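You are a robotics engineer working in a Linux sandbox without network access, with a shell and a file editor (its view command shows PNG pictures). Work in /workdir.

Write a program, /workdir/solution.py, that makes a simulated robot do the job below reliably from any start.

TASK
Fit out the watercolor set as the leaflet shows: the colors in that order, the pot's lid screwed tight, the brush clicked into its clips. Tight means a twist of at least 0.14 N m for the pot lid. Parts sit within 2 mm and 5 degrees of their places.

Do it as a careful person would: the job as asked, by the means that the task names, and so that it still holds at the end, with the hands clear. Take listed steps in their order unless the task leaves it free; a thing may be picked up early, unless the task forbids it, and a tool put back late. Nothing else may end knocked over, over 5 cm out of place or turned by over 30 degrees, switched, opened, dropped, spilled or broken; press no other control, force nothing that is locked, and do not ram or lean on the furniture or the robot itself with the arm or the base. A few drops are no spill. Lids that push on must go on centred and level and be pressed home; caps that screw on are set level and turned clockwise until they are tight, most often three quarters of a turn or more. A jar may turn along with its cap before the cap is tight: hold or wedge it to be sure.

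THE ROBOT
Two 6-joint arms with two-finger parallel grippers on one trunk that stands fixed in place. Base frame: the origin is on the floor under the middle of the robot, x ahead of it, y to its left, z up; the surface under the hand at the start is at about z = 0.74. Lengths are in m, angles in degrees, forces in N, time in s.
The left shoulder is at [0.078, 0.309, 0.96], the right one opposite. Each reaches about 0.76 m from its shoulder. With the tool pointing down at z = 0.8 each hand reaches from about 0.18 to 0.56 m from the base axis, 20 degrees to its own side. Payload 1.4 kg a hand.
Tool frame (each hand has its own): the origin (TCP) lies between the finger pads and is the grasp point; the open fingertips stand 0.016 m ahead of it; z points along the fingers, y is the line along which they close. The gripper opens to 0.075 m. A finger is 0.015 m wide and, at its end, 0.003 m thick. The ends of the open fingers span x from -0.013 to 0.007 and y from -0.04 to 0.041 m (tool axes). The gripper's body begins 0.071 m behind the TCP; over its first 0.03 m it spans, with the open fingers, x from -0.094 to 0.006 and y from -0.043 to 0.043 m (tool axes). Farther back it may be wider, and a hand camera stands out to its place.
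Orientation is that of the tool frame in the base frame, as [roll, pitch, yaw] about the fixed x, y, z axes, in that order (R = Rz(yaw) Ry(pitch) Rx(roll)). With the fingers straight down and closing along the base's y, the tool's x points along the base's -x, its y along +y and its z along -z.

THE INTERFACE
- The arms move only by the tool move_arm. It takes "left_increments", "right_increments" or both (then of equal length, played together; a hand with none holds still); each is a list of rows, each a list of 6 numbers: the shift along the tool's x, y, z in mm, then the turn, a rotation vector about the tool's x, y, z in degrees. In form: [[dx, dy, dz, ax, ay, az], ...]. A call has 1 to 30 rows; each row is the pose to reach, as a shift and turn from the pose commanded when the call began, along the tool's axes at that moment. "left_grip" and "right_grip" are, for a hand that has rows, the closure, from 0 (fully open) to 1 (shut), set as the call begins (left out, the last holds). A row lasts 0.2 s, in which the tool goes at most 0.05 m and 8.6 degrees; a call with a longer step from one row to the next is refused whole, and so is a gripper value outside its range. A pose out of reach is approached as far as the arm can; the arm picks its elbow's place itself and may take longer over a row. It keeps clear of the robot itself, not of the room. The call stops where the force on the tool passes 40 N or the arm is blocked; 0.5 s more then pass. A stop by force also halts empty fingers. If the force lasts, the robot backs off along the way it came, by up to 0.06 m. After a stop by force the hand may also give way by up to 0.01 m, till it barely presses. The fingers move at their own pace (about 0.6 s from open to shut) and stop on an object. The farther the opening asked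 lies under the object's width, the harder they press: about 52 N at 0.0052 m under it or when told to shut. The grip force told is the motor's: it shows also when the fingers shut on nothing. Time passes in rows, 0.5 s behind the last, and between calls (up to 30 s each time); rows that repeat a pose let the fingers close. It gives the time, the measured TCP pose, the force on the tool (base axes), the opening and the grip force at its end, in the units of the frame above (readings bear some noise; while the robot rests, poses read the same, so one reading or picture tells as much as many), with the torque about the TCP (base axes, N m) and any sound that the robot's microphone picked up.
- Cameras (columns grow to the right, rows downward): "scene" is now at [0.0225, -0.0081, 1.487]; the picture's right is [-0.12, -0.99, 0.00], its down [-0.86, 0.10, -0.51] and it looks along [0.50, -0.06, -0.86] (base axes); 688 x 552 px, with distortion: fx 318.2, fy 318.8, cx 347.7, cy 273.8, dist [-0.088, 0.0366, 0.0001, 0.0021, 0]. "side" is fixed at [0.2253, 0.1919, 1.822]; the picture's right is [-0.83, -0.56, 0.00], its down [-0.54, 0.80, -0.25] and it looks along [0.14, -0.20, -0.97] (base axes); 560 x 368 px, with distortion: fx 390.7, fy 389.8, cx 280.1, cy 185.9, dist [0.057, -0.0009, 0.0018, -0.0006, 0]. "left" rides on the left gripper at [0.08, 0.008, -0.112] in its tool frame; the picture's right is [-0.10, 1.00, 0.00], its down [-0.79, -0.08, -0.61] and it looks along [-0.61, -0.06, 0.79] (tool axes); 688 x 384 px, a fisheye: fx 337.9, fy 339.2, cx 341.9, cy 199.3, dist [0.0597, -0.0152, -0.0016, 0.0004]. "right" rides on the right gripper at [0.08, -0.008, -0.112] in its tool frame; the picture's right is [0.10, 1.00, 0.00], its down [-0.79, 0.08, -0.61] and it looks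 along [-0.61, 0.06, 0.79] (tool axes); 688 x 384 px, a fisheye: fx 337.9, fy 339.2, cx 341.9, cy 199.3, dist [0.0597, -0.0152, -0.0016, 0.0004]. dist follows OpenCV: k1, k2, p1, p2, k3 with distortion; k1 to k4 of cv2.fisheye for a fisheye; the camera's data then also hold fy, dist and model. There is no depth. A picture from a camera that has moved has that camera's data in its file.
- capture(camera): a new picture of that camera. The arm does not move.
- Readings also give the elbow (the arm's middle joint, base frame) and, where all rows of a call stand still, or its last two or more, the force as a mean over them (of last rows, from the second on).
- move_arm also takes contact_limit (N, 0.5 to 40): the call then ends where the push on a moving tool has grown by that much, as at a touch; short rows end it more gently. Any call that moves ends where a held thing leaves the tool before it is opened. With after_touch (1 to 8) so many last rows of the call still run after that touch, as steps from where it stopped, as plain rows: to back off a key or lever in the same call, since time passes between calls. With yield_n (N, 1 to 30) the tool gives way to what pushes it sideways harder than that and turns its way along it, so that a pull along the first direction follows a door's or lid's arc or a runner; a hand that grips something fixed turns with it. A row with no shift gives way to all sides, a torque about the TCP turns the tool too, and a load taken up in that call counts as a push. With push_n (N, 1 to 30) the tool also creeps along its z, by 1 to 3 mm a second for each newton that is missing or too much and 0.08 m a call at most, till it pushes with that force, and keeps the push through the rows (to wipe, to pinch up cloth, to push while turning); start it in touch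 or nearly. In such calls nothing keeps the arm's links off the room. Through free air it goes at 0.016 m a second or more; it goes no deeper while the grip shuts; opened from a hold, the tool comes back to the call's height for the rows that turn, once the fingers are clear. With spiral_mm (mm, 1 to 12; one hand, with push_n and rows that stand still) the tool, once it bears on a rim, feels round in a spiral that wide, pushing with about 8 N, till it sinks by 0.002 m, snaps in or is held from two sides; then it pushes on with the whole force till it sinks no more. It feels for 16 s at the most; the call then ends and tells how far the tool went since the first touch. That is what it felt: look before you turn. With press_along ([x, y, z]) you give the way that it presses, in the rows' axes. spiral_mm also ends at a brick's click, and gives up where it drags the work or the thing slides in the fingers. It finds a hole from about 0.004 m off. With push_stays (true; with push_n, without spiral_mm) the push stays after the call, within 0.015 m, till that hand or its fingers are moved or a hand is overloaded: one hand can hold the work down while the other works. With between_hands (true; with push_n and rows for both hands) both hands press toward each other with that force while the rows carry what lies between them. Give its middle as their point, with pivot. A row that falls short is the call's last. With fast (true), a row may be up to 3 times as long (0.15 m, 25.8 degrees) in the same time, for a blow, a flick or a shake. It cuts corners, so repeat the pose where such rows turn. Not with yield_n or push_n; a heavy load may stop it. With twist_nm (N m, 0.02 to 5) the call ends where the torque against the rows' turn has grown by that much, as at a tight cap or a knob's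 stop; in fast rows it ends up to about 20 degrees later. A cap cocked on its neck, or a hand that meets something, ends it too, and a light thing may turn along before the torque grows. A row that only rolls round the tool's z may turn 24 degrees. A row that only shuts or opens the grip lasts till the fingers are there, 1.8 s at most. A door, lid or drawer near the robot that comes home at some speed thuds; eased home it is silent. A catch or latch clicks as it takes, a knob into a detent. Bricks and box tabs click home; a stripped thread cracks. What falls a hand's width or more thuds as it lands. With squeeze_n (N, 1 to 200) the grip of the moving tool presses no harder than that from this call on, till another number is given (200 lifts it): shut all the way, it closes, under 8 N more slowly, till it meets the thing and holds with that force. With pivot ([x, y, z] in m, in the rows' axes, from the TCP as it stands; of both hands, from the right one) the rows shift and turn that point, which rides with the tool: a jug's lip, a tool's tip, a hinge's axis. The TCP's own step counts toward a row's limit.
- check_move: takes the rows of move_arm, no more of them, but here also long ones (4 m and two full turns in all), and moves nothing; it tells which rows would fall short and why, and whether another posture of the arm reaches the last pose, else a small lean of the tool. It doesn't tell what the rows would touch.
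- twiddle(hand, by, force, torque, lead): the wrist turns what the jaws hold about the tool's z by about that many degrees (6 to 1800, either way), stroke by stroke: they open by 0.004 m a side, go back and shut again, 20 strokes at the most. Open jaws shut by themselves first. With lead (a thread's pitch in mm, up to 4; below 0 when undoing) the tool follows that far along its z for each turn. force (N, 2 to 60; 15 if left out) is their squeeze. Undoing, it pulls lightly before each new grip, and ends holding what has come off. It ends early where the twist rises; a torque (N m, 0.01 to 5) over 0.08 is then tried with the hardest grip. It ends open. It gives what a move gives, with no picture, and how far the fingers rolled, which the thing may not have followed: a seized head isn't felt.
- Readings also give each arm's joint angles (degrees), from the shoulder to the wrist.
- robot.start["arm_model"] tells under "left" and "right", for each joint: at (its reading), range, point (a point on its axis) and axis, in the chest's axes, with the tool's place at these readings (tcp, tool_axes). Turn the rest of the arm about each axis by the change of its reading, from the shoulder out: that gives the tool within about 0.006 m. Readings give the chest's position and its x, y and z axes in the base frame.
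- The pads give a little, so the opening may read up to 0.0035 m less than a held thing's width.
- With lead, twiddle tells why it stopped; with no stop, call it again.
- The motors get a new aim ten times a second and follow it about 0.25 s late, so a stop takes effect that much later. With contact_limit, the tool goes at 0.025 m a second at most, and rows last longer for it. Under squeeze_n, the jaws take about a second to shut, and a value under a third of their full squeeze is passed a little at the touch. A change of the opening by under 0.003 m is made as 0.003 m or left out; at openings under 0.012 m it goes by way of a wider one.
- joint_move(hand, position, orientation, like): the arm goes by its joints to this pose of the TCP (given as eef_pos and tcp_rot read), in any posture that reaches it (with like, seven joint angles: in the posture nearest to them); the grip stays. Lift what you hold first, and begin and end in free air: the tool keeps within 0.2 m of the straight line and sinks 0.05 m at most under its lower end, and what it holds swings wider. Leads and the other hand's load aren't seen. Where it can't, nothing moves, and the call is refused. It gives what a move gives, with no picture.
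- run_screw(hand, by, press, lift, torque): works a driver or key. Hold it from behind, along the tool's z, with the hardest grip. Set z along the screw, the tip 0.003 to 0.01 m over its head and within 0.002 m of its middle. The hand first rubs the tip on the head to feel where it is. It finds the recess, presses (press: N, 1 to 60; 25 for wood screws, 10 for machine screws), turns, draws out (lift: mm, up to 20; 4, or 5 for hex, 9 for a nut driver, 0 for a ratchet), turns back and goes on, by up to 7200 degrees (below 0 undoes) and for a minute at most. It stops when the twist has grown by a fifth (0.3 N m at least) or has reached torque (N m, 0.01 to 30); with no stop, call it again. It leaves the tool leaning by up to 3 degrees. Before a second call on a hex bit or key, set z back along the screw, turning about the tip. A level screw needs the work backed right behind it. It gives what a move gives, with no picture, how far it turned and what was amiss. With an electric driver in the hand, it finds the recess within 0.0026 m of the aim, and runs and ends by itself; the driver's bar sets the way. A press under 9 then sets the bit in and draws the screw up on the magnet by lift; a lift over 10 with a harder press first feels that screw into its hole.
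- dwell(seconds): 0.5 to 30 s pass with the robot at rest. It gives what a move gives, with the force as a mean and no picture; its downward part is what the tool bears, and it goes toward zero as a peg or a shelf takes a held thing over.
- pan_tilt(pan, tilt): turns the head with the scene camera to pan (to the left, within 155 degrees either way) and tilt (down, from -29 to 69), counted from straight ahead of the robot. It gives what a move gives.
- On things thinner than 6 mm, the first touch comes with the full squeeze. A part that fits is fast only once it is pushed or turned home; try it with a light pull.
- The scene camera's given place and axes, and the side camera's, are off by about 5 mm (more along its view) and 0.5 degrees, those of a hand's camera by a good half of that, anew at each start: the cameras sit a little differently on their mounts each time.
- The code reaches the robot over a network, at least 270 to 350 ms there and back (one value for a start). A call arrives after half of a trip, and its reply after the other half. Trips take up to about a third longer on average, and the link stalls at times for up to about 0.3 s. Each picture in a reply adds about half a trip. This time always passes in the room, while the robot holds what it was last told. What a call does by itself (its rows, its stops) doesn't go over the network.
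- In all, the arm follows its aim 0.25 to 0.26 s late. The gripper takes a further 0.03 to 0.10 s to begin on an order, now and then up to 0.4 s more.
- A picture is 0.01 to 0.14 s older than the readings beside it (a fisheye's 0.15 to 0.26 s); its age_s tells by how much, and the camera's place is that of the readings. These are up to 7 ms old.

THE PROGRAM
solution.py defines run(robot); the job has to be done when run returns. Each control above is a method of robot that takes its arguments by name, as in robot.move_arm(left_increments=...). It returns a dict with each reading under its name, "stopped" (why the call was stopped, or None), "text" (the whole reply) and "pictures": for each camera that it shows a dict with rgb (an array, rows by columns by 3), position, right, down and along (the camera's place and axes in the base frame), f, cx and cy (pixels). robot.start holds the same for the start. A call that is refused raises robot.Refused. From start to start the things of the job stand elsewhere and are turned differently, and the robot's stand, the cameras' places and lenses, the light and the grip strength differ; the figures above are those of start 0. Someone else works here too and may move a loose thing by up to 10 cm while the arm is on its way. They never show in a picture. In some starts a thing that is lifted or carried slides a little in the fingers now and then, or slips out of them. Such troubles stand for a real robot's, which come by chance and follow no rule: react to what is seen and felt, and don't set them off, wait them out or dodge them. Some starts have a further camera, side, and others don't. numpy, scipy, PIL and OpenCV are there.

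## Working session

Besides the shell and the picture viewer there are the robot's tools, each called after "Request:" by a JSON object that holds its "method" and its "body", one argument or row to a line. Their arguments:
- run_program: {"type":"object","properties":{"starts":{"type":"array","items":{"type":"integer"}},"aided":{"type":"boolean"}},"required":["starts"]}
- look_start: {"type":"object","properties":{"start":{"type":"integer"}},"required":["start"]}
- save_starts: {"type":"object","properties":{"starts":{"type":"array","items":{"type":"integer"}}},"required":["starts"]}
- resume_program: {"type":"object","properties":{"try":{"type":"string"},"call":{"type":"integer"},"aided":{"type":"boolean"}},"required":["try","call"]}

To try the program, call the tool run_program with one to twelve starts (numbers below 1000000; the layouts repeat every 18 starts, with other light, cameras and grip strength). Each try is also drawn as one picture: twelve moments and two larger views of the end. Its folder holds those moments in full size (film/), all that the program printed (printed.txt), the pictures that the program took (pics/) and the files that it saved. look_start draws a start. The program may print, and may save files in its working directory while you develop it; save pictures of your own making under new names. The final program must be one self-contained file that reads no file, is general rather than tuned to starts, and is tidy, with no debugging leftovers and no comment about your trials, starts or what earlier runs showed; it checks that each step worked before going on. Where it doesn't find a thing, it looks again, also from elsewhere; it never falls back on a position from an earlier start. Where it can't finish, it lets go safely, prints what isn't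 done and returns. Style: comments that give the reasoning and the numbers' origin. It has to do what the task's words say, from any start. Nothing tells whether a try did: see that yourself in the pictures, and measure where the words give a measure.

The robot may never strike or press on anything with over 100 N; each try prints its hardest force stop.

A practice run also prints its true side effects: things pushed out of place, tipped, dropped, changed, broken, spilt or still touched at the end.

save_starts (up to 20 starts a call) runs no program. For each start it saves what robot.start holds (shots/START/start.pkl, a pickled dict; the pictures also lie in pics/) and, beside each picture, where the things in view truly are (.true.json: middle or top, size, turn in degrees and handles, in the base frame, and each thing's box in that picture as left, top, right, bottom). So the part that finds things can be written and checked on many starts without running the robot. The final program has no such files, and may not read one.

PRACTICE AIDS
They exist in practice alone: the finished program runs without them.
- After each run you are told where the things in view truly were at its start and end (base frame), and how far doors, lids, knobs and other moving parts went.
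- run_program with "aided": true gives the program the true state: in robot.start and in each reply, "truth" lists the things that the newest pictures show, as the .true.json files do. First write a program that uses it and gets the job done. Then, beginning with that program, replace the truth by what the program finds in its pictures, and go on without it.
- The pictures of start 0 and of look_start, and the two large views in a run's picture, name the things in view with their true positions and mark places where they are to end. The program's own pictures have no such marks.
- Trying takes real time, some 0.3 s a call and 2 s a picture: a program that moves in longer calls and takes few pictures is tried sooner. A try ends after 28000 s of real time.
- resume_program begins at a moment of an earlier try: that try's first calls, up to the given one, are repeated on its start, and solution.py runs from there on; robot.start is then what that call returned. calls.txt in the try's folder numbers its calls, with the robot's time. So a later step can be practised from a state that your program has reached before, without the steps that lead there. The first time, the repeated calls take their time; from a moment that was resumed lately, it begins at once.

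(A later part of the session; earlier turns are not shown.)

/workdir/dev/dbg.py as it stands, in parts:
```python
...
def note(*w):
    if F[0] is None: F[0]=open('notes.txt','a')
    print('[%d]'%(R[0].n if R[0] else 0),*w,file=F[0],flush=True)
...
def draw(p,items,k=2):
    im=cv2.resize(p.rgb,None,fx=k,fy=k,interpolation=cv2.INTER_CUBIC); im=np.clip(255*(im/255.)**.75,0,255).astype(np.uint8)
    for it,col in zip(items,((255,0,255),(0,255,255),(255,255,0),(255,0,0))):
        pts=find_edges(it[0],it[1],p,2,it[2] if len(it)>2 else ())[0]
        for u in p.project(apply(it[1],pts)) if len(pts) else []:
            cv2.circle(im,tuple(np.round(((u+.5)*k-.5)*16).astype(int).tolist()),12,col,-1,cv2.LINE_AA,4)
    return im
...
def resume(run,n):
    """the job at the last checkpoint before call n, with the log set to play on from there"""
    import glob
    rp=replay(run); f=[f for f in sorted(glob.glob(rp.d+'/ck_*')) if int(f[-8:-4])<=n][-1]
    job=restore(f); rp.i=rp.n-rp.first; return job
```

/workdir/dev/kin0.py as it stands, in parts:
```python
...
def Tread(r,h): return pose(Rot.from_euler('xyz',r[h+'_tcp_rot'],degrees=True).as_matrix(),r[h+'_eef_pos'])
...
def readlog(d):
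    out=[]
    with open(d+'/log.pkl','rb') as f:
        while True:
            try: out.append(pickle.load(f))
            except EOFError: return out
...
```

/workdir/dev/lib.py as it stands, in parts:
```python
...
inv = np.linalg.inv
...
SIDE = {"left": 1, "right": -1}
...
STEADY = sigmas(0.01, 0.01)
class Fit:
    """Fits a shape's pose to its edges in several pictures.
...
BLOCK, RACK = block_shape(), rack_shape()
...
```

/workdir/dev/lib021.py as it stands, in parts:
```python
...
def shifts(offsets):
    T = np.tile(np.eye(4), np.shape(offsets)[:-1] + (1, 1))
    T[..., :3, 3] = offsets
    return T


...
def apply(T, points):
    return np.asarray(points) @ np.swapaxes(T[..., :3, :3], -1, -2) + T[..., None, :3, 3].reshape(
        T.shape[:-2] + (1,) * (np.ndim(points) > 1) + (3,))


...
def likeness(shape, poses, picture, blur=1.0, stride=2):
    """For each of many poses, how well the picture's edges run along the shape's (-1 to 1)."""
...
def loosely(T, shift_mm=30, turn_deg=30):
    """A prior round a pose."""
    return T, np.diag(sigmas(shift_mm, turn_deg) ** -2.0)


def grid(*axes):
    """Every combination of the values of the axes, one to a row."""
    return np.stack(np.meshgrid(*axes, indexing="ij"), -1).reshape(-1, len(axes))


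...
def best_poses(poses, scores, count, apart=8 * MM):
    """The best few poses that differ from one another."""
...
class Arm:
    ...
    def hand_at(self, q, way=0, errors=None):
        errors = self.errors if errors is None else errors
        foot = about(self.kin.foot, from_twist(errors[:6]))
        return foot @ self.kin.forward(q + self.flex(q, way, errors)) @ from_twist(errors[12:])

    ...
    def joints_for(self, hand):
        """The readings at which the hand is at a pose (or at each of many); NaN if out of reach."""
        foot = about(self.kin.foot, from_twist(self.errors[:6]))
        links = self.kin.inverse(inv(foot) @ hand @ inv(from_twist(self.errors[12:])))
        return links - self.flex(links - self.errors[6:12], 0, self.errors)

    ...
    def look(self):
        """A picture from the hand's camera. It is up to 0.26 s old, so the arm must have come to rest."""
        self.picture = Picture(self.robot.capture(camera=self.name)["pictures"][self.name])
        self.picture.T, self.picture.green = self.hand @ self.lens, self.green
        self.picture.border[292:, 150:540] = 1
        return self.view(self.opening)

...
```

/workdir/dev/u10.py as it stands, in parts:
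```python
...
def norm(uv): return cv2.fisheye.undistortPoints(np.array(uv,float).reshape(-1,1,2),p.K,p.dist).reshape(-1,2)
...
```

```bash
cd /workdir && cat src/p9_hands.py src/pA_fit.py
```

```text
# ----------------------------------------------------------------------------
# Handling the parts
# ----------------------------------------------------------------------------

class Hands(Bench):
    def __init__(self, robot):
        super().__init__(robot)
        self.load = None            # the Transfer whose part is in the fingers

    def inspect(self, part, arm, hand, opening):
        """Brings the hand to a pose over the part, and returns the part's pose as it shows from there and
        from beside. If it isn't about where it was thought to be, the caller's plan is void."""
        terrain, pictures = self.terrain(), []
        for view in (self.beside(arm, hand, part, opening, terrain), hand):
            self.travel(arm, view, terrain, opening=opening)
            pictures.append(arm.look())
        ground, screens = self.terrain(part), self.screens(part) + [(self.block, BLOCK.solids[0])]
        fit = part.refine(part.T[None], pictures, screens=screens)
        if fit.merit < 0.55:
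            fit = max(fit, part.search(part.centre, pictures, ground, screens=screens), key=lambda f: f.merit)
        T = part.squared(part.spun_like(fit.T, part.T))
        moved = to_twist(shift(-part.middle) @ inv(part.T) @ T @ shift(part.middle))
        note("inspect", part.name, "merit %.2f %.2f" % (fit.merit, fit.last_merit), moved / sigmas(1, 1),
             "foot %.1f" % (apply(T, part.corners)[:, 2].min() / MM))
        show("aside", pictures[0], (part.shape, fit.T, screens))
        show("over", pictures[1], (part.shape, fit.T, screens))
        if min(fit.merit, fit.last_merit) < 0.42:
            part.T = part.seat = None
            raise Trouble("the %s isn't where it was" % part.name)
        part.lies(T, ground)
        if np.linalg.norm(moved[:3]) > 10 * MM or np.linalg.norm(moved[3:]) > rad(12):
            raise Trouble("the %s lies otherwise than was thought" % part.name)
        return T

    def in_hand(self, move):
        """Looks how the part sits in the fingers: the pads hold it square, but it may slide and swing
        between them. Returns the picture and whether the part shows in it."""
        part, arm = move.part, move.arm
        picture = arm.look()
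        x, z, swing = grid(np.arange(-6, 6.1, 1.5) * MM, np.arange(-6, 6.1, 1.5) * MM, np.arange(-12, 13, 3)).T
        poses = arm.hand @ shifts(np.c_[x, 0 * x, z]) @ about((0, 0, 0.012), ry(swing)) @ move.held
        best = np.argmax(part.score(poses, [picture]) - 0.01 * ((x * x + z * z) / (3 * MM) ** 2 + (swing / 6) ** 2))
        to_hand = adjoint(move.held)
        prior = (arm.hand @ move.held, to_hand.T @ np.diag(sigmas((2, 0.4, 2), (0.8, 4, 0.8)) ** -2.0) @ to_hand)
        fit = part.fit(poses[best], [picture], prior, radii=(4, 3, 2, 2), wobble=STEADY)
        note("in hand %.2f %.2f" % (fit.merit, fit.support), to_twist(inv(arm.hand) @ fit.T @ inv(move.held)) / sigmas(1, 1))
        show("held", picture, (part.shape, fit.T))
        if fit.merit > 0.35:
            move.held = part.spun_like(inv(arm.hand) @ fit.T, move.held)
        return picture, fit.merit > 0.35

    def take(self, move):
        """Picks a part up, and grips it anew if the fingers have come too deep or not deep enough."""
        part, arm, grasp = move.part, move.arm, move.grasp
        spin, way = inv(part.T) @ move.start, approach(move.start @ grasp.hand)
        over = shift(way * (grasp.bite + 0.022))
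        hand = self.inspect(part, arm, over @ move.start @ grasp.hand, grasp.wide) @ spin @ grasp.hand
        for _ in range(3):
            arm.settle(hand, way, min(2.5 * MM, (grasp.wide - grasp.width) / 3), 1.5 * MM)
            arm.grip(0.0, squeeze_n=part.squeeze)
            note("closed %.1f of %.0f" % (arm.opening / MM, grasp.width / MM), to_twist(inv(hand) @ arm.hand) / sigmas(1, 1))
            if abs(arm.opening - grasp.width + MM) > 3.5 * MM:
                break
            # The pads square the part up and centre it; only its place between them is as the hand came to it.
            move.held = from_twist(to_twist(inv(arm.hand) @ hand) * (1, 0, 1, 0, 1, 0)) @ inv(grasp.hand)
            if not self.in_hand(move)[1]:
                break
            hand = arm.hand @ move.held @ grasp.hand
            miss = apply(arm.hand, (0, 0, 0.012)) - apply(hand, (0, 0, 0.012))
            note("bite off %.1f" % (-miss @ way / MM), miss / MM)
            if abs(miss @ way) < max(2.5 * MM, grasp.bite / 4) and np.linalg.norm(miss) < 6 * MM:
                self.load, part.T = move, None
                arm.glide(shift(way * 0.015) @ arm.hand, step=4 * MM)
                return
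            arm.grip(grasp.wide)
        arm.grip(grasp.wide)
        arm.glide(over @ arm.hand)
        raise Trouble("the fingers don't get hold of the %s" % part.name)

    def carry(self, move, T):
        """Brings the held part to a pose. Returns a picture from there."""
        self.travel(move.arm, T @ inv(move.held), self.terrain(), apply(move.held, footprint(move.part)))
        picture, shown = self.in_hand(move)
        if not shown or move.arm.opening < move.grasp.width - 5 * MM:
            raise Trouble("the %s doesn't sit in the fingers" % move.part.name)
        return picture

    def block_under(self, move, picture):
        """The block's pose in a picture with the held part before it."""
        T = move.arm.hand @ move.held
        return self.sight(picture, self.screens() + [(T, solid) for solid in move.part.shape.solids])

    def let_go(self, move):
        arm = move.arm
        move.part.lies(arm.hand @ move.held, self.terrain())
        arm.grip(move.grasp.loose)
        self.load = None
        arm.glide(shift(approach(arm.hand) * (move.grasp.bite + 0.022)) @ arm.hand, step=4 * MM)

    def lay(self, move):
        """Sets the held part down on the table, 4 mm deeper than that is thought to be."""
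        self.carry(move, raised(move.end, 0.02))
        move.arm.glide(raised(move.end, -4 * MM) @ inv(move.held), step=3 * MM)
        self.let_go(move)

    def put_aside(self, move):
        """Sets the held part down on the nearest free spot that suits the grasp."""
        part, terrain = move.part, self.terrain()
        places = free_places(part, part.resting, terrain, self.top, 400)
        costs = efforts([move.arm], part, [move.grasp], places, terrain, True)[0, 0]
        costs += 5 * np.linalg.norm((places - move.arm.hand)[:, None, :3, 3], axis=-1)
        costs += 5 * (np.abs(places[:, None, 2, 2] - part.resting[0, 2, 2]) > 0.5)
        if not np.isfinite(costs).any():
            raise Trouble("there is no room for the %s" % part.name)
        i, k = np.unravel_index(costs.argmin(), costs.shape)
        move.end = places[i] @ part.symmetries[k]
        self.travel(move.arm, raised(move.end, 0.02) @ inv(move.held), terrain, apply(move.held, footprint(part)))
        self.in_hand(move)
        move.arm.glide(raised(move.end, -4 * MM) @ inv(move.held), step=3 * MM)
        self.let_go(move)

    def drag(self, part):
        """Draws a part that no grasp reaches nearer, with the shut fingertips pressed on its top."""
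        terrain = self.terrain(part)
        ways = [(pulling(arm, part, terrain, self.top), arm) for arm in self.arms]
        ways = [(*way, arm) for way, arm in ways if way is not None]
        if not ways:
            raise Trouble("the %s is out of reach" % part.name)
        _, hand, pull, arm = min(ways, key=lambda way: way[0])
        planned = part.centre
        T = self.inspect(part, arm, raised(hand, 0.025), 0.0)
        hand = shift(apply(T, part.middle) - planned) @ hand
        note("drag", arm.name, pull / MM, np.degrees(arm.joints_for(hand)))
        arm.settle(raised(hand, 4 * MM), UP, 3 * MM, 3 * MM)
        arm.press([shift(share * pull) @ hand for share in (0, 0.02, 0.04)], 4)
        note("pressed", (arm.hand - hand)[:3, 3] / MM, arm.reply[arm.name + "_force"])
        arm.press([shift(share * pull) @ hand for share in np.linspace(0.05, 1, 8)], 4)
        note("pulled", (arm.hand - hand)[:3, 3] / MM, arm.reply[arm.name + "_force"])
        show("pulled", arm.look())
        arm.glide(raised(arm.hand, 0.03))
        part.lies(shift(pull) @ T, terrain)

    def recover(self):
        """Makes ready for a new attempt: the hands empty and clear, their aims and the block's place known."""
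        arm, move = self.busy, self.load
        if move is not None and arm.opening < move.grasp.width - 5 * MM:
            move.part.last_seen, self.load = arm.hand[:3, 3], None
        if arm is not None and arm.astray:
            if self.load is None and arm.opening > 5 * MM:
                arm.send([arm.aim], arm.opening + 8 * MM)
            arm.glide(raised(arm.hand, 0.035))
            arm.restart(arm.q)
        if self.load is not None:
            self.put_aside(move)
        if self.block_lost:
            self.find_block()
            arm = min(self.arms, key=lambda arm: np.linalg.norm(self.block[:3, 3] - arm.kin.foot))
            poses, q = self.viewpoints(arm, self.block[:3, 3], self.unexplored())
            self.travel(arm, poses[np.abs(q - np.median(q, 0)).sum(1).argmin()], self.unexplored(), opening=0.075)
            self.block_is_at(self.sight(arm.look(), self.screens()))
# ----------------------------------------------------------------------------
# Fitting the parts in
# ----------------------------------------------------------------------------

def slanted(part, side, tilt, across, height):
    """A part's pose in its seat's frame with the corner on one side lowest, moved toward that side and
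    lifted (mm). At full tilt (1) its far edges are 5 mm higher, which is the depth of the hollows."""
    half = part.corners[part.corners[:, 2] < MM, :2].max(0)
    side = unit(np.array(side)) if part.round else np.array(side)
    x, y = side * 2.5 * MM / half * tilt
    return shift(np.r_[side * across, height] * MM) @ about(np.r_[side * half, 0], from_twist(np.array([0, 0, 0, -y, x, 0])))


class Fitter(Hands):
    # The low corner's way into a hollow: toward the hollow's corner, and over its floor (mm).
    SLOPE = ((-6, 13), (-4.5, 7), (-1, 1.5), (3, -0.5), (9, -1))

    def insert(self, move, seat):
        """Sets the held part into a hollow. That leaves under 1 mm a side and has no lead-in, and the arm
        can't be aimed so well. So the part comes corner first, slopes down toward the hollow's corner
        till the walls stop it, and is levelled there: that catches about 3 mm either way."""
        part, arm = move.part, move.arm
        spin = part.spun_like(np.eye(4), inv(self.block @ seat) @ move.end)
        # Cakes go in toward +x, so that a finger between two of them leans away from the last.
        sides = [(1, 1), (1, -1)] + ([(-1, 1), (-1, -1)] if move.grasp.loose > move.grasp.width + 3 * MM else [])
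        choices = [(side, tilt) for tilt in (1, 0.7, 0.45, 0.2) for side in sides]
        terrain = self.terrain()
        costs = np.max([effort(arm, np.array([self.block @ seat @ slanted(part, side, tilt, *key) @ spin @ inv(move.held)
                                              for side, tilt in choices]), move.grasp.width, terrain, 8 * MM)
                        for key in ((-4.5, 7), (3, 0))], 0)
        side, tilt = choices[np.argmin(np.minimum(costs, 99) + [12 * (1 - tilt) + 0.7 * (side[0] < 0) for side, tilt in choices])]
        note("insert", side, tilt, costs[:2 * len(sides)])
        for _ in range(3):
            picture = self.carry(move, self.block @ seat @ slanted(part, side, tilt, -6, 20) @ spin)
            S = self.block_under(move, picture) @ seat
            show("hover", picture, (BLOCK, S @ inv(seat), self.screens()))

            def hand(*key):
                return S @ slanted(part, side, *key) @ spin @ inv(move.held)

            arm.glide(*[hand(tilt, *key) for key in self.SLOPE], step=2.5 * MM)
            off = S[:3, :3].T @ (apply(arm.hand @ move.held, part.middle) - apply(hand(tilt, 0, 0) @ move.held, part.middle))
            note("corner", off * (*side, 1) / MM, arm.reply[arm.name + "_force"])
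            show("corner", arm.look())
            if off[2] < 3.5 * MM and np.abs(off[:2]).max() < 4 * MM:
                arm.glide(hand(0, 6, -2), hand(0, 2, -3), step=2 * MM)
                note("level", to_twist(inv(S @ spin) @ arm.hand @ move.held) / sigmas(1, 1), arm.reply[arm.name + "_force"])
                return self.let_go(move)
            arm.glide(raised(arm.hand, 0.018), step=4 * MM)
        raise Trouble("the %s doesn't go in" % part.name)

    def cap(self, move, seat):
        """Sets the lid level on the pot's neck. When centred it sinks 5.5 mm lower than on the rim."""
        part, arm = move.part, move.arm
        spin = part.spun_like(np.eye(4), inv(self.block @ seat) @ move.end)
        for _ in range(4):
            S = self.block_under(move, self.carry(move, self.block @ raised(seat, 0.026) @ spin)) @ seat
            hand = S @ spin @ inv(move.held)
            arm.settle(raised(hand, 10 * MM), UP, MM, 2 * MM)
            arm.glide(raised(hand, -3 * MM), step=2 * MM)
            note("capped", (arm.hand - hand)[:3, 3] / MM)
            if (arm.hand - hand)[2, 3] < 2.5 * MM:
                return self.let_go(move)
            arm.glide(raised(hand, 0.018), step=4 * MM)
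        raise Trouble("the lid doesn't go on the pot")

    def clip(self, move, seat):
        """Lays the brush in its clips and presses it home. Nothing there sets it lengthwise, so it is laid
        in anew till the picture shows it within 0.7 mm of its place."""
        part, arm = move.part, move.arm
        spin = part.spun_like(np.eye(4), inv(self.block @ seat) @ move.end)
        S = self.block_under(move, self.carry(move, self.block @ raised(seat, 0.025) @ spin)) @ seat
        for attempt in range(10):
            hand = S @ spin @ inv(move.held)
            arm.settle(raised(hand, 8 * MM), UP, MM, 2 * MM)
            arm.glide(raised(hand, -MM), step=2 * MM)
            picture, _ = self.in_hand(move)
            S = self.block_under(move, picture) @ seat
            fit = part.fit(arm.hand @ move.held, [picture], loosely(S @ spin, (1.5, 1.5, 10), (1.5, 1.5, 30)), wobble=STEADY)
            off = apply(inv(S) @ fit.T, part.middle) - part.middle
            note("in clips %.2f" % fit.merit, off / MM, (arm.hand - hand)[:3, 3] / MM)
            show("clips", picture, (BRUSH, fit.T), (BLOCK, S @ inv(seat), self.screens()))
            truth(self, part, seat)
            if np.linalg.norm(off[:2]) < 2.5 * MM and abs(off[2]) < (0.7 + 0.07 * attempt) * MM:
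                break
            arm.glide(raised(arm.hand, 0.015), step=4 * MM)
        else:
            raise Trouble("the brush doesn't lie in its clips")
        hand = arm.hand
        for force in range(10, 36, 5):
            reply = arm.press([hand], force)
            note("press", force, reply[arm.name + "_force"], reply.get("heard"), (arm.hand - hand)[:3, 3] / MM)
            if any(sound in str(reply.get("heard")) for sound in ("snap", "click")):
                self.clicked = True
                break
        arm.press([hand], 0)
        self.let_go(move)

    def judge(self, part, seat, pictures):
        """Notes where a part on the block is, from pictures whose cameras are set by the block in them."""
        S, screens = self.block @ seat, self.screens(part) + [(self.block, BLOCK.solids[0])]
        loose = sigmas((0.8, 0.8, 0.4), (0.3, 0.3, 1.5)) if part.shape is not BRUSH else sigmas((0.5, 0.5, 2), (0.5, 0.5, 30))
        options = dict(screens=screens, wobble=sigmas(0.3, 0.05))
        seated = part.fit(S, pictures, (S, np.diag(loose ** -2.0)), radii=(3, 2, 2), **options)
        free = part.refine(np.array([S, part.T]), pictures, **options)
        T = part.spun_like(free.T, S)
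        rise = (apply(T, part.corners) - apply(S, part.corners))[:, 2].max()
        note("JUDGE", part.name, "seated %.2f/%.2f free %.2f/%.2f rise %.1f" % (seated.merit, seated.support, free.merit, free.support, rise / MM),
             to_twist(inv(S) @ T) / sigmas(1, 1), to_twist(inv(S) @ seated.T) / sigmas(1, 1))
        for k, picture in enumerate(pictures):
            show("judge%d" % k, picture, (part.shape, free.T, screens), (part.shape, S, screens))
        truth(self, part, seat)
        away = np.linalg.norm(apply(T, part.middle) - apply(S, part.middle))
        if seated.merit > 0.42 and (rise < 2.6 * MM and away < 3 * MM or seated.support > 0.95 * free.support):
            part.T, part.seat, part.last_seen = seated.T, inv(self.block) @ seated.T, S[:3, 3]
        elif free.merit > 0.42:
            part.lies(T, self.terrain(part))
        else:
            part.T = part.seat = None

    def set_by_block(self, picture):
        seen = self.sight(picture, self.screens())
        picture.T = self.block @ inv(seen) @ picture.T
        return picture

    def check(self, part, seat, arm):
        """Looks from two sides whether the part that the arm has just left sits in its seat."""
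        pictures = []
        for _ in range(2):
            terrain = self.terrain()
            self.travel(arm, self.beside(arm, arm.hand, part, arm.opening, terrain), terrain)
            pictures.append(self.set_by_block(arm.look()))
        self.judge(part, seat, pictures)

    # -- the lid

    def run_down(self, lid, force):
        """Turns the lid clockwise, stroke by stroke, by the 525 degrees of its thread and some to spare.
        It is pressed down meanwhile, for from 8 N on the pot stays put while the thread runs free."""
        terrain = self.terrain(lid)
        costs = efforts(self.arms, lid, TURNING_GRASPS, lid.T[None], terrain, False)[:, :, 0]
        sweeps = (150, 120, 100, 80, 60, 40, 30)
        costs = np.array([np.max([np.roll(costs, -k, 2) for k in range(sweep // 10 + 1)], 0) + 300 / sweep for sweep in sweeps])
        if np.isinf(costs.min()):
            raise Trouble("no hand can turn the lid")
        s, a, g, k = np.unravel_index(costs.argmin(), costs.shape)
        sweep, arm, grasp, seat = sweeps[s], self.arms[a], TURNING_GRASPS[g], lid.seat
        arc = rz(10 * k + np.arange(sweep, -1, -5)) @ grasp.hand
        note("run down", arm.name, sweep, "lean %.0f" % angle_between(grasp.hand[:3, 2], -UP), costs.min())
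        self.travel(arm, raised(lid.T @ arc[0], 0.034), self.terrain(), opening=grasp.wide)
        S = self.sight(arm.look(), self.screens()) @ seat
        for turned in range(0, 580, sweep):
            sunk = min(turned / 360 * PITCH, seat[2, 3] / MM - BLOCK_FLOOR - LID_DOWN)
            poses = raised(S, -sunk * MM) @ arc
            if turned:
                arm.swing(arm.joints_for(raised(poses[::-1], 0.018)))
            arm.settle(poses[0], UP, 3 * MM, 2.5 * MM)
            arm.grip(0.0, squeeze_n=40)
            holding = abs(arm.opening - grasp.width + MM) < 3.5 * MM
            if holding:
                arm.press(poses[:1], force)
                reply = arm.press(poses, force)
                note("stroke", turned, arm.opening, reply[arm.name + "_force"], reply[arm.name + "_ft_torque"], to_twist(inv(poses[-1]) @ arm.hand) / sigmas(1, 1), reply.get("heard"))
                arm.press(poses[-1:], 0)
            arm.grip(grasp.wide)
            arm.glide(raised(arm.hand, 0.018))
            if not holding:
                raise Trouble("the fingers don't get hold of the lid")
        lid.T = self.block @ seat
        lid.T[2, 3] = TABLE + (BLOCK_FLOOR + LID_DOWN) * MM
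        self.check(lid, inv(self.block) @ lid.T, arm)

    def meeting(self, move, other):
        """A pose of the held pot in mid-air, about level and with its foot toward the other arm, that
        leaves both arms the most room."""
        x, y, z, yaw, rise, spin = grid(np.arange(0.28, 0.5, 0.05), np.arange(-0.12, 0.13, 0.06), (0.91, 0.95),
                                        np.arange(50, 131, 10) * move.arm.side, (-10, 0, 10, 20), np.arange(0, 360, 20)).T
        poses = shifts(np.c_[x, y, z]) @ rz(yaw) @ ry(90 - rise) @ rz(spin)
        room = move.arm.kin.room(move.arm.joints_for(poses @ inv(move.held)))
        for back in (0, 0.11):
            q = other.joints_for(poses @ shift(0, 0, -back))
            room = np.minimum(room, other.kin.room(q * (1, 1, 1, 1, 1, 0)))
        terrain = self.unexplored()
        rolled = np.vstack([apply(rz(roll), np.vstack(hand_points(0.075, other.side))[::3]) for roll in range(0, 360, 45)])
        for i in np.argsort(-np.minimum(room, 25) + 50 * z + 30 * np.abs(y))[:3000]:
            hands = ((poses[i] @ inv(move.held), np.vstack(hand_points(0.045, move.arm.side))), (poses[i], rolled),
                     (poses[i] @ shift(0, 0, -0.11), rolled))
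            if room[i] > 6 and all(terrain.clearance(T, points, 0.02) > 0 and clear_of_robot(T, points) > 0.02 for T, points in hands):
                note("meeting", x[i], y[i], z[i], yaw[i], rise[i], spin[i], room[i])
                return poses[i]
        raise Trouble("the hands can't meet")

    def tighten(self, move):
        """The pot turns in its recess long before the lid is tight. So one hand holds the lid in mid-air,
        and the other takes the pot by its foot, along its axis, and turns it with the wrist's roll alone."""
        jar, arm = move.part, next(arm for arm in self.arms if arm is not move.arm)
        self.carry(move, self.meeting(move, arm))
        T = move.arm.hand @ move.held
        terrain = self.terrain().add(move.arm.hand, [Solid(np.vstack(hand_points(0.075, move.arm.side)) * 1.1)])
        terrain.add(T, [drum((40, -20), (40, 50))])

        def foot(T, back):
            """The hand on the pot's axis with a bite of 22 mm, rolled to the beginning of a stroke."""
            hand = T @ shift(0, 0, 6 * MM - back)
            return hand @ turn(2, -rad(70) - arm.joints_for(hand)[5] * arm.kin.sign[5])

        arm.swing(route(arm, foot(T, 0.11), terrain), opening=0.075)
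        try:
            for back in (0.065, 0.04):
                arm.glide(foot(T, back))
                picture = arm.look()
                fit = jar.refine(shifts(grid(*[(-0.01, 0, 0.01)] * 3)) @ T, [picture], wobble=STEADY)
                fit = jar.fit(jar.spun_like(fit.T, T), [picture], loosely(T, 5, 2), wobble=STEADY)
                note("foot %.2f" % fit.merit, fit.support, to_twist(inv(T) @ fit.T) / sigmas(1, 1))
                show("foot", picture, (JAR, fit.T))
                T = fit.T if fit.support > 0.4 else T
            for _ in range(5):
                arm.glide(foot(T, 0))
                arm.grip(0.0, squeeze_n=200)
                note("foot closed", arm.opening, move.arm.opening)
                if abs(arm.opening - 0.037) > 4 * MM:
                    raise Trouble("the fingers don't get hold of the pot")
                if self.twist(arm):
                    self.tight = True
                    return
                arm.grip(0.06)
        finally:
            arm.grip(0.075)
            arm.glide(arm.hand @ shift(0, 0, -0.11))
            arm.swing(route(arm, self.rest_pose(arm), terrain))
            arm.restart(arm.q)
        raise Trouble("the lid doesn't get tight")

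    TWIST = 0.3

    def twist(self, arm):
        """Rolls the wrist clockwise in small steps. Tells whether the twist has grown enough."""
        for _ in range(25):
            aim = arm.aim + rad([0, 0, 0, 0, 0, 6]) * arm.kin.sign
            reply = arm.send([aim, aim])
            torque = -np.array(reply[arm.name + "_ft_torque"]) @ arm.hand[:3, 2]
            note("twist %.1f lag %.2f torque %.3f" % (np.degrees(arm.q[5]), np.degrees(arm.aim - arm.q)[5], torque), reply.get("heard"), reply[arm.name + "_force"], arm.opening)
            if torque > self.TWIST:
                return True
        return False
```

```bash
cd /workdir && cat src/pB_job.py
```

```text
# ----------------------------------------------------------------------------
# The job
# ----------------------------------------------------------------------------

class Job(Fitter):
    def __init__(self, robot):
        super().__init__(robot)
        self.racks = [make_rack(), make_rack()]
        self.rows = [[make_cake(*colour) for colour in row.items()] for row in (WARM, COOL)]
        self.pot, self.lid, self.jar, self.dish, self.brush = make_pot(), make_lid(), make_jar(), make_dish(), make_brush()
        self.parts = [*self.racks, *self.rows[0], *self.rows[1], self.pot, self.lid, self.dish, self.brush]
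        self.tight = self.clicked = False

    def plan(self, part, goal):
        """The next transfer toward the goal: straight there if that is easy, else by way of a free spot."""
        terrain, stops, move = self.terrain(part), NO_STOPS, None
        if np.isinf(efforts(self.arms, part, part.grasps, part.T[None], terrain, False).min()):
            return None
        for ways, count, easy in ((part.resting, 0, 5), (part.lying[0][0], 60, np.inf), (part.resting, 150, np.inf)):
            stops = np.concatenate([stops, free_places(part, ways, terrain, self.top, count)]) if count else stops
            move = first_transfer(self.arms, part, part.grasps, stops, goal, terrain)
            if move is not None and move.cost < easy:
                break
        return move

    def attempt(self, step, done, count):
        """Repeats a step till it is done, making ready anew after any trouble."""
        for _ in range(count):
            if done():
                break
            try:
                self.recover()
                step()
            except Trouble as trouble:
                note("TROUBLE", trouble)
        return done()

    def install(self, part, seat, fit_in):
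        """Gets a part into its seat (block's frame)."""
        def step():
            if part.T is None:
                self.find(part)
            move = self.plan(part, self.block @ seat)
            if move is None:
                return self.drag(part)
            note("PLAN", part.name, move.arm.name, "w %.0f lean %.0f %.0f cost %.1f" % (move.grasp.width / MM, angle_between((move.start @ move.grasp.hand)[:3, 2], -UP),
                 angle_between((move.end @ move.grasp.hand)[:3, 2], -UP), move.cost), "last" if move.last else move.end[:3, 3] / MM)
            self.take(move)
            if move.last:
                fit_in(move, seat)
                self.check(part, seat, move.arm)
            else:
                self.lay(move)

        mark(self, part.name)
        return self.attempt(step, lambda: part.seat is not None, 12)

    def close_pot(self, seat):
        """Puts the lid on the pot in its seat and screws it tight."""
        pot, lid, jar = self.pot, self.lid, self.jar
        for force in (12, 16, 20):
            if jar in self.parts or not (self.install(pot, seat, self.insert)
                                         and self.install(lid, raised(pot.seat, LID_SET * MM), self.cap)):
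                break
            mark(self, "run_down")
            self.attempt(lambda: self.run_down(lid, force), lambda: lid.seat is None or lid.seat[2, 3] < (BLOCK_FLOOR + LID_DOWN + 2) * MM, 2)
            if lid.seat is not None and lid.seat[2, 3] < (BLOCK_FLOOR + LID_DOWN + 2) * MM:
                self.parts = [jar if part is pot else part for part in self.parts if part is not lid]
                jar.T, jar.seat = pot.T, pot.seat

        def step():
            if self.install(jar, seat, self.insert):
                mark(self, "tighten")
                move = first_transfer(self.arms, jar, JAR_TOP_GRASPS, NO_STOPS, jar.T, self.terrain(jar))
                if move is None:
                    raise Trouble("no hand can lift the pot by its lid")
                self.take(move)
                self.tighten(move)
                self.insert(move, seat)
                self.check(jar, seat, move.arm)

        if jar in self.parts:
            self.attempt(step, lambda: self.tight, 4)
            self.install(jar, seat, self.insert)

    def fit_out(self):
        """The leaflet's steps: racks, warm cakes, cool cakes, pot, lid, dish, brush."""
        def hollow(centre):
            return shift(np.r_[centre, BLOCK_FLOOR] * MM)

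        # Either rack fits either pocket.
        for rack, centre in zip(self.racks, POCKETS):
            self.install(rack, hollow(centre), self.insert)
        for rack, row in zip(self.racks, self.rows):
            for cake, x in zip(row, CELLS):
                if rack.seat is not None:
                    self.install(cake, rack.seat @ shift(x * MM, 0, RACK_FLOOR * MM), self.insert)
        self.close_pot(hollow(POT_RECESS))
        self.install(self.dish, hollow(DISH_RECESS), self.insert)
        self.install(self.brush, shift(np.array(BRUSH_PLACE) * MM) @ ry(-90), self.clip)


def run(robot):
    job = Job(robot)
    job.explore()
    job.fit_out()
    job.recover()
    job.park()
```

```bash
cd /workdir/dev && cat kin0.py xb.py no.py xa.py && python no.py 021_start3 . 770 790
```

```text
import numpy as np, pickle, time, os
from scipy.spatial.transform import Rotation as Rot
def rz(a): return Rot.from_euler('z',a,degrees=True).as_matrix()
def ry(a): return Rot.from_euler('y',a,degrees=True).as_matrix()
def rx(a): return Rot.from_euler('x',a,degrees=True).as_matrix()
def pose(R,p):
    T=np.eye(4); T[:3,:3]=R; T[:3,3]=p; return T
DOWN=np.diag([-1.,1,-1])
class Kin:
    def __init__(s,m,chest):
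        k=[0,1,3,4,5,6]
        s.at=np.radians(np.array(m['at'])[k]); s.rng=np.radians(np.array(m['range'])[k])
        s.pt=np.array(m['point'])[k]+chest; s.ax=np.array(m['axis'])[k]; s.ax/=np.linalg.norm(s.ax,axis=1)[:,None]
        u,_,v=np.linalg.svd(np.array(m['tool_axes']).T)
        s.T0=pose(u@v,np.array(m['tcp'])+chest)
    def fk(s,q,jac=False):
        T=np.eye(4); A=[];P=[]
        for i in range(6):
            A.append(T[:3,:3]@s.ax[i]); P.append(T[:3,:3]@s.pt[i]+T[:3,3])
            R=Rot.from_rotvec(s.ax[i]*(q[i]-s.at[i])).as_matrix()
            T=T@pose(R,s.pt[i]-R@s.pt[i])
        T=T@s.T0
        if not jac: return T
        A=np.array(A);P=np.array(P)
        return T,np.vstack([np.cross(A,T[:3,3]-P).T,A.T]),A,P
    def ik(s,Tg,q0):
        q=q0.copy()
        for it in range(60):
            T,J,_,_=s.fk(q,True)
            e=np.r_[Tg[:3,3]-T[:3,3],Rot.from_matrix(Tg[:3,:3]@T[:3,:3].T).as_rotvec()]
            if np.abs(e).max()<1e-6: break
            d=np.linalg.solve(J.T@J+1e-6*np.eye(6),J.T@e)
            d*=min(1,0.4/np.abs(d).max())
            q=np.clip(q+d,s.rng[:,0]+0.02,s.rng[:,1]-0.02)
        return q,np.abs(e).max()<1e-4
def rpy(R): return Rot.from_matrix(R).as_euler('xyz',degrees=True).tolist()
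def Tread(r,h): return pose(Rot.from_euler('xyz',r[h+'_tcp_rot'],degrees=True).as_matrix(),r[h+'_eef_pos'])
def qread(r,h): return np.radians(np.array(r[h+'_joint angles'])[[0,1,3,4,5,6]])
class Log:
    def __init__(s,robot):
        s.r=robot; s.start=robot.start; s.Refused=robot.Refused; s.f=open('log.pkl','wb'); s.n=0
        pickle.dump(('start',{},robot.start),s.f); s.f.flush()
    def __getattr__(s,name):
        def f(**kw):
            s.n+=1
            r=getattr(s.r,name)(**kw)
            s.last=r; s.clock=r.get("clock",getattr(s,"__dict__").get("clock")); rr=dict(r); rr['pictures']={k:{a:b for a,b in v.items() if a!='rgb'} for k,v in r['pictures'].items()}; rr['n']=s.n
            pickle.dump((name,kw,rr),s.f); s.f.flush()
            return r
        return f
def readlog(d):
    out=[]
    with open(d+'/log.pkl','rb') as f:
        while True:
            try: out.append(pickle.load(f))
            except EOFError: return out
def shots(d):
    """list of (call number, camera name, cam dict with file, last reading)"""
    import glob
    fs=sorted([f for f in glob.glob(d+'/pics/*.png') if not os.path.basename(f).startswith('000_')],key=lambda f:int(os.path.basename(f).split('_')[0]))
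    L=readlog(d); out=[]; last=L[0][2]; i=0
    for name,kw,r in L[1:]:
        if name=='capture':
            c=dict(r['pictures'][kw['camera']]); c['file']=fs[i]; i+=1
            assert kw['camera'] in c['file']
            out.append((r['n'],kw['camera'],c,last,r.get('truth')))
        elif 'clock' in r: last=r
    return out
from dbg import *
from kin0 import readlog
import sys
L=readlog('../runs/'+sys.argv[1]); by={r.get('n'):(nm,kw,r) for nm,kw,r in L}
for n in map(int,sys.argv[2:]):
    nm,kw,r=by[n]
    if nm=='capture':
        c=r['pictures'][kw['camera']]; print(n,nm,kw,'age',c.get('age_s'),np.array(c['position'])*1e3,np.array(c['along'])*100)
    else:
        s='left' if 'left_increments' in kw or kw.get('hand')=='left' else 'right'; inc=np.array(kw.get(s+'_increments',[[0]*6]))
        print(n,nm,s,len(inc),'last',inc[-1],'prev',inc[max(-3,-len(inc))],{k:v for k,v in kw.items() if 'incr' not in k},'clock',r['clock'],np.array(r[s+'_eef_pos'])*1e3,r[s+'_joint angles'],r[s+'_force'],r['stopped'],extra(r)[:3])
import sys,re
run=sys.argv[1]; pat=sys.argv[2] if len(sys.argv)>2 else '.'; lo=int(sys.argv[3]) if len(sys.argv)>3 else 0; hi=int(sys.argv[4]) if len(sys.argv)>4 else 99999
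seen={}; out=[]
for l in open('/workdir/runs/%s/notes.txt'%run):
    m=re.match(r'\[(\d+)\]',l)
    if not m: continue
    if lo<=int(m[1])<=hi and re.search(pat,l):
        l=re.sub(r'(\d\.\d\d)\d+',r'\1',l.rstrip()); l=re.sub(r' +',' ',l).replace('[ ','[').replace(' ]',']')
        if l in seen: seen[l]+=1
        else: seen[l]=1; out.append(l)
for l in out: print(l[:170]+(' x%d'%seen[l] if seen[l]>1 else ''))
from dbg import *
import glob,sys,re
for run in ('021_start3','021_start5','021_start11'):
    rows=[(int(m[1]),float(m[2]),int(m[3]),np.array(m[4].split(),float)) for m in re.finditer(r'\[(\d+)\] sight ([\d.]+)/(\d+) \[(.*?)\]',open('../runs/%s/notes.txt'%run).read())]
    o=np.array([r[3] for r in rows]); print(run,len(rows),'std',o.std(0),'support pct',np.percentile([r[1] for r in rows],[2,10,50])*100)
    for r in rows:
        if r[1]<.68 or np.abs(r[3][:3]).max()>3.2 or np.abs(r[3][3:]).max()>1.7: print('  ',r)
    for f in sorted(glob.glob('../runs/%s/raw/*held*'%run)):
        p,items,tr=load(f); sh,T=items[0][:2]; name={id(CAKE):'cake',id(LID):'lid',id(POT):'pot',id(DISH):'dish',id(RACK):'rack',id(BRUSH):'brush',id(JAR):'lid'}[id(sh)]
        c=apply(T,sh.solids[-1].corners.mean(0)); t=[t for t in tr or [] if KEY[name]==t['name']]
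        if not t or name=='brush': continue
        t=min(t,key=lambda t:np.linalg.norm(t['centre']-c)); tilt=angle_between(T[:3,2],UP)
        if np.linalg.norm(t['centre']-c)<.035: globals().setdefault('D',[]).append((name+('J' if sh is JAR else ''),run,int(f.split('/')[-1][:4]),tilt,t['tilt'],(c[2]-t['centre'][2])*1e3))
for k in ('rack','cake','pot','lid','lidJ','dish'):
    d=[x for x in D if x[0]==k]; e=np.array([x[3]-x[4] for x in d]); z=np.array([x[5] for x in d]); print(k,len(d),'tilt err',np.percentile(e,[5,25,50,75,95]),'z err',np.percentile(z,[5,25,50,75,95]))
print([(x[2],round(float(x[3])),x[4]) for x in D if x[0]=='lid' and x[1]=='021_start3'])
[771] in hand 0.79 0.71 [0.4 0.2 -0.9 -0. 0.3 -0.2]
[771] sight 0.90/130 [1.9 -0.4 0.8 0.9 -0.3 -0.3]
[772] corner [-0.1 2.2 2.3] [6.2, 1.8, -1.2]
[774] level [-0.7 0.8 -0.1 -0.5 0.9 -0.3] [-4.0, -2.0, 0.8]
[779] sight 0.80/181 [1.4 0.2 -0.1 -0.7 -0.2 -0.4]
[781] sight 0.46/209 [-17.7 26.1 -11.2 4.2 3.8 -1.1]
[781] JUDGE green cake seated 0.46/0.52 free 0.47/0.50 rise 1.1 [3.8 0.3 -1.2 -2.4 -10.3 -0.4] [0.5 0.4 0.2 -0. 0. 0.4]
[781] TRUE green cake [-0.8 0.7 0.] tilt 0 yaw -1.0 [0.76, 0.77]
[781] MARK brown cake real 3046 clock 1490.1
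[781] PLAN brown cake right w 30 lean 0 0 cost 0.0 last
[785] inspect brown cake merit 0.81 0.82 [-0.2 0.3 1. 0. -0. -0.1] foot 741.4
[786] settle [1.5 2.4 1.3]
[787] settle [-0.2 -1.3 1.1]
[789] closed 28.9 of 30 [0.8 -1. -1.3 -0.1 -0. 0.2]
[790] in hand 0.71 0.75 [0.5 -0. 1.3 -0.1 -2.3 0.3]
[790] bite off -2.5 [-0.6 -0.5 2.5]
```

```bash
cd /workdir/dev && python xb.py 021_start3 778 779 780 781 782 2140 2141 2142; python - <<'E'
from dbg import *
from kin0 import *
L=readlog('../runs/021_start3')
# camera position at each capture vs the position expected from the preceding move's readings
lens={}
out=[]
last=None
for nm,kw,r in L[1:]:
    if nm=='capture' and kw['camera']!='scene':
        s=kw['camera']; c=r['pictures'][s]; T=Tread(last,s); p=apply(inv(T),np.array(c['position']))
        out.append((r['n'],np.linalg.norm(p-(0.08,0.008*SIDE[s],-.1123))*1e3,c.get('age_s')))
    elif 'clock' in r: last=r
o=np.array(out); print(np.percentile(o[:,1],[50,90,99,100])); print(o[o[:,1]>1.0]); print(list(r.keys()))
E
cat ov.py
```

```text
778 move_arm right 6 last [-42.9  72.1  -0.1   0.4   0.1  -0. ] prev [-38.4  73.1   8.7  -1.    0.8  -0.1] {} clock 1487.5 [411.3 -51.4 824.3] [40.4, 47.9, 0.0, 72.6, 61.9, 89.6, -65.2] [1.5, 1.6, -0.7] None []
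779 capture {'camera': 'right'} age 0.254 [ 445.  -124.2  935.8] [-25.1  55.3 -79.5]
780 move_arm right 6 last [ 28.4 -75.2   5.4  -1.9   0.5  -0.3] prev [ 23.1 -71.6   0.1  -1.2   0.4  -0.1] {} clock 1490.1 [484.5 -55.6 821.9] [34.7, 71.8, 0.0, 28.0, 85.0, 89.6, -70.8] [-4.9, -2.1, 0.0] None []
781 capture {'camera': 'right'} age 0.256 [ 523.8 -125.   935.6] [-26.6  54.5 -79.5]
782 move_arm right 14 last [ 86.  114.1  37.8  -0.4   0.7  62.5] prev [ 84.1 114.3  26.8  -0.3   0.3  61.9] {'right_grip': 0.41333333333333333} clock 1495.6 [ 399.6 -167.6  796.7] [23.8, 43.0, 0.0, 89.0, 52.0, 90.1, -20.2] [-7.5, -2.9, 0.8] None []
2140 move_arm right 7 last [22.7 96.   6.1  1.8 -0.7  0.7] prev [20.2 93.3  2.   1.1 -0.1  0.3] {} clock 4209.3 [487.8   1.3 823.7] [27.5, 69.3, 0.0, 34.2, 77.1, 80.8, 91.8] [-3.0, -1.4, 0.5] None []
2141 capture {'camera': 'right'} age 0.254 [456.3  53.6 947.3] [ 25.2 -40.6 -87.8]
2142 move_arm right 6 last [ 23.7 -47.6 -47.8   0.7  12.4  -8.3] prev [ 23.1 -47.8 -39.8   2.   11.5  -7.5] {'right_grip': 0.0} clock 4212.5 [426.2  -6.6 849.7] [26.5, 56.1, 0.0, 57.9, 72.2, 69.5, 82.5] [-2.7, -0.8, -2.7] None []
[1.4 1.7 2.1 2.6]
[[   7.     1.6    0.2]
 [   9.     1.4    0.2]
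 [  11.     1.5    0.2]
 ...
 [2213.     1.6    0.2]
 [2217.     1.7    0.2]
 [2220.     1.2    0.2]]
['stopped', 'text', 'clock', 'left_eef_pos', 'left_tcp_rot', 'left_force', 'left_ft_torque', 'left_opening', 'left_gripper_force', 'left_joint angles', 'left_elbow', 'right_eef_pos', 'right_tcp_rot', 'right_force', 'right_ft_torque', 'right_opening', 'right_gripper_force', 'right_joint angles', 'right_elbow', "right joints allow a turn about the tool's z of", 'chest position', 'chest axes', 'head pan, tilt', 'truth', 'pictures', 'n']
import sys,cv2,glob,numpy as np
sys.path.insert(0,'/workdir/dev')
from dbg import *
# ov.py run cols scale [x0,y0,x1,y1 (in picture px) | full] n...
d=glob.glob('/workdir/runs/'+sys.argv[1]+'*')[0]; cols=int(sys.argv[2]); sc=float(sys.argv[3]); crop=None; ims=[]; bare=False
for n in sys.argv[4:]:
    if ',' in n: crop=list(map(int,n.split(','))); continue
    if n=='full': crop=None; continue
    if n=='bare': bare=True; continue
    if '_start' in n: d=glob.glob('/workdir/runs/'+n)[0]; continue
    for f in sorted(glob.glob(d+'/raw/%04d_*'%int(n))):
        p,items,_=load(f); im=draw(p,[] if bare else items,sc)[:,:,::-1].copy()
        if crop: im=im[int(crop[1]*sc):int(crop[3]*sc),int(crop[0]*sc):int(crop[2]*sc)].copy()
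        cv2.putText(im,f.split('/')[-1][:-4],(4,18),0,.6,(0,0,255),2); ims.append(im)
H=max(i.shape[0] for i in ims);W=max(i.shape[1] for i in ims)
ims=[cv2.copyMakeBorder(i,0,H-i.shape[0],0,W-i.shape[1],0) for i in ims]
while len(ims)%cols: ims.append(ims[0]*0)
cv2.imwrite('/workdir/tmp/a.png',np.vstack([np.hstack(ims[i:i+cols]) for i in range(0,len(ims),cols)]))
```

```bash
cd /workdir/dev && ls ../runs/021_start3/raw | awk -F_ '$1>=779 && $1<=781' ; cat > xc.py <<'E'
from dbg import *
import sys
run=sys.argv[1]; ims=[]
for n in map(int,sys.argv[2:]):
    job=resume(run,n); rp=R[0]
    # picture at call n with the block where it was known before
    i=n-rp.first; nm,kw,r=rp.L[i]; assert r['n']==n
    arm=[a for a in job.arms if a.name==kw['camera']][0]
    for k in range(rp.i+1,i):
        if 'clock' in rp.L[k][2]: arm.note(rp.L[k][2])
    rp.i=i-1; p=arm.look()
    ims.append(draw(p,[(BLOCK,job.block)],1.4)[:,:,::-1])
cv2.imwrite('../tmp/a.png',np.hstack(ims))
E
python xc.py 021_start3 780 2>&1 | tail -1; ls ../runs/021_start3/ck_* | tr '\n' ' '
```

```text
0781_judge0.pkl
0781_judge1.pkl
KeyError: 'camera'
../runs/021_start3/ck_0075.pkl ../runs/021_start3/ck_0126.pkl ../runs/021_start3/ck_0148.pkl ../runs/021_start3/ck_0236.pkl ../runs/021_start3/ck_0380.pkl ../runs/021_start3/ck_0493.pkl ../runs/021_start3/ck_0553.pkl ../runs/021_start3/ck_0715.pkl ../runs/021_start3/ck_0781.pkl ../runs/021_start3/ck_1018.pkl ../runs/021_start3/ck_1098.pkl ../runs/021_start3/ck_1169.pkl ../runs/021_start3/ck_1229.pkl ../runs/021_start3/ck_1245.pkl ../runs/021_start3/ck_1450.pkl ../runs/021_start3/ck_1678.pkl ../runs/021_start3/ck_1895.pkl ../runs/021_start3/ck_2107.pkl ../runs/021_start3/ck_2195.pkl 
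```

```bash
cd /workdir/dev && sed -i 's/job=resume(run,n); /job=resume(run,n-1); /' xc.py && python xc.py 021_start3 781 2141 2>&1 | tail -1
```

```text
(no output)
```

View /workdir/tmp/a.png

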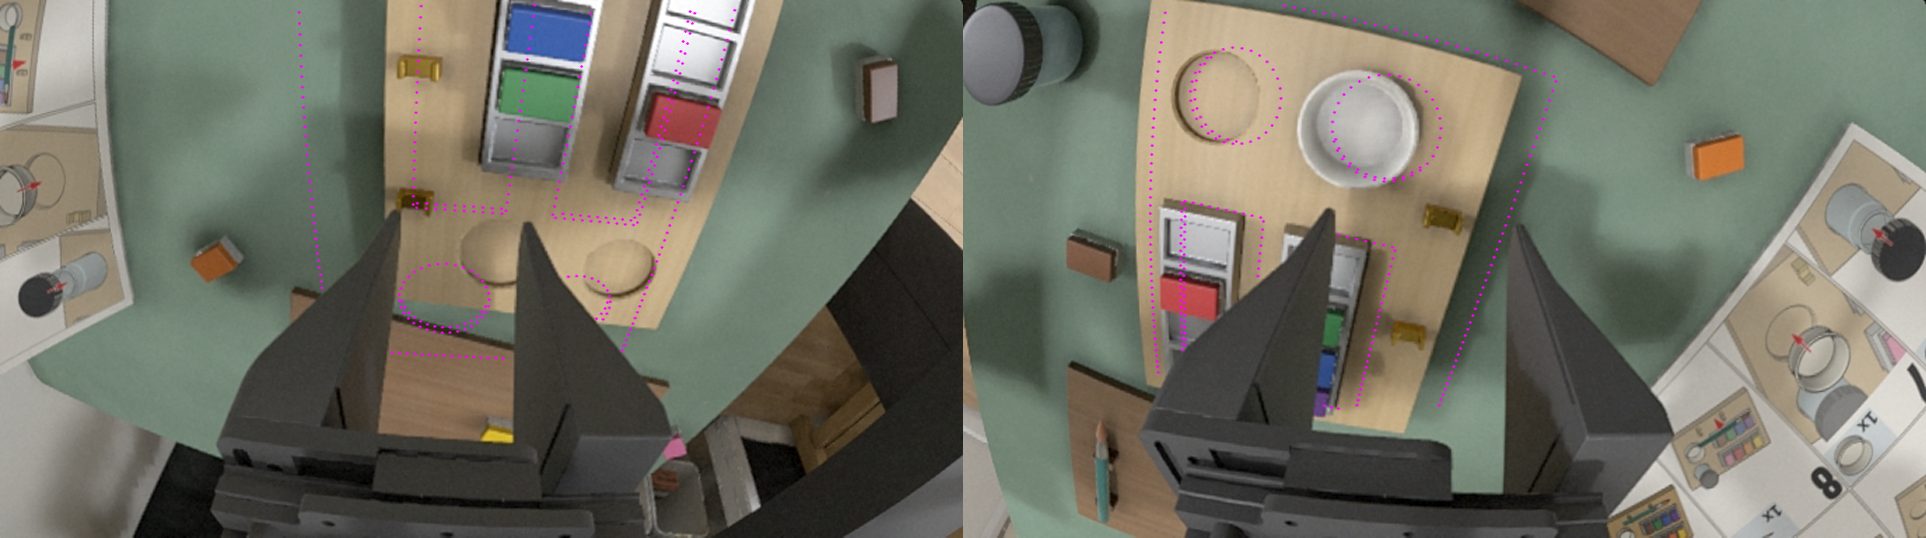

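```bash
cd /workdir/dev && python - <<'E'
from dbg import *
from kin0 import *
for run in ('021_start3','021_start5','021_start11','021_start8'):
    L=readlog('../runs/'+run); last={}
    print(run,len(L))
    for nm,kw,r in L:
        for t in r.get('truth') or []:
            if 'block' in t['name']:
                v=np.r_[np.array(t['centre'])*1e3,t['yaw']]
                if 'b' not in last or np.abs(v-last['b']).max()>1.5: print('  ',r.get('n'),nm,v)
                last['b']=v
E
```

```text
021_start3 2222
   None start [461. -51. 755. 102.]
021_start5 699
   None start [ 448.   -7.  755. -176.]
021_start11 1143
   None start [370.  -6. 755. -78.]
   16 move_arm [399.   1. 755. -77.]
021_start8 140
   None start [432. -13. 755. -97.]
```

```bash
cd /workdir/dev && cat > xc.py <<'E'
from dbg import *
import sys
run=sys.argv[1]; ims=[]
for n in map(int,sys.argv[2:]):
    job=resume(run,n-1); rp=R[0]
    i=n-rp.first; nm,kw,r=rp.L[i]; assert r['n']==n
    arm=[a for a in job.arms if a.name==kw['camera']][0]
    qs=[]
    for k in range(rp.i+1,i):
        if 'clock' in rp.L[k][2]: arm.note(rp.L[k][2]); qs.append(arm.q)
    rp.i=i-1; p=arm.look()
    offs=grid(*[np.arange(-.06,.061,.006)]*2,np.arange(-.02,.021,.01))
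    poses=shifts(offs)@job.block
    fits=[Fit(BLOCK,g,[p],loosely(g,20,4),(10,7,5,3,2,2),(),STEADY) for g in best_poses(poses,likeness(BLOCK,poses,p,blur=3,stride=3),6)]
    f=max(fits,key=lambda f:f.support)
    cam=job.block@inv(f.T)@p.T; hand=cam@inv(arm.lens)
    print(n,f.support,'q from',np.degrees(qs[-2]),'to',np.degrees(qs[-1]),'seen',np.degrees(arm.joints_for(hand)),'off',(hand-arm.hand)[:3,3]*1e3,'moved',(arm.hand-arm.hand_at(qs[-2]))[:3,3]*1e3)
    ims.append(draw(p,[(BLOCK,f.T)],1.2)[:,:,::-1])
cv2.imwrite('../tmp/a.png',np.hstack(ims))
E
python xc.py 021_start3 781 2141 2>&1 | tail -3
```

```text
781 0.6741342375660452 q from [ 40.4  47.9  72.7  61.8  89.5 -65.2] to [ 34.7  71.7  28.   85.   89.6 -70.9] seen [ 34.9   nan   nan   nan   nan -71.5] off [19.3 14.6 23.6] moved [73.7 -3.4 -2.5]
2141 0.7566806793202615 q from [25.1 41.8 88.6 50.9 80.5 89.4] to [27.5 69.2 34.3 77.  80.8 91.8] seen [27.2  nan  nan  nan  nan 91.6] off [10.4  5.4  8.2] moved [81.7 60.6 10.8]
```

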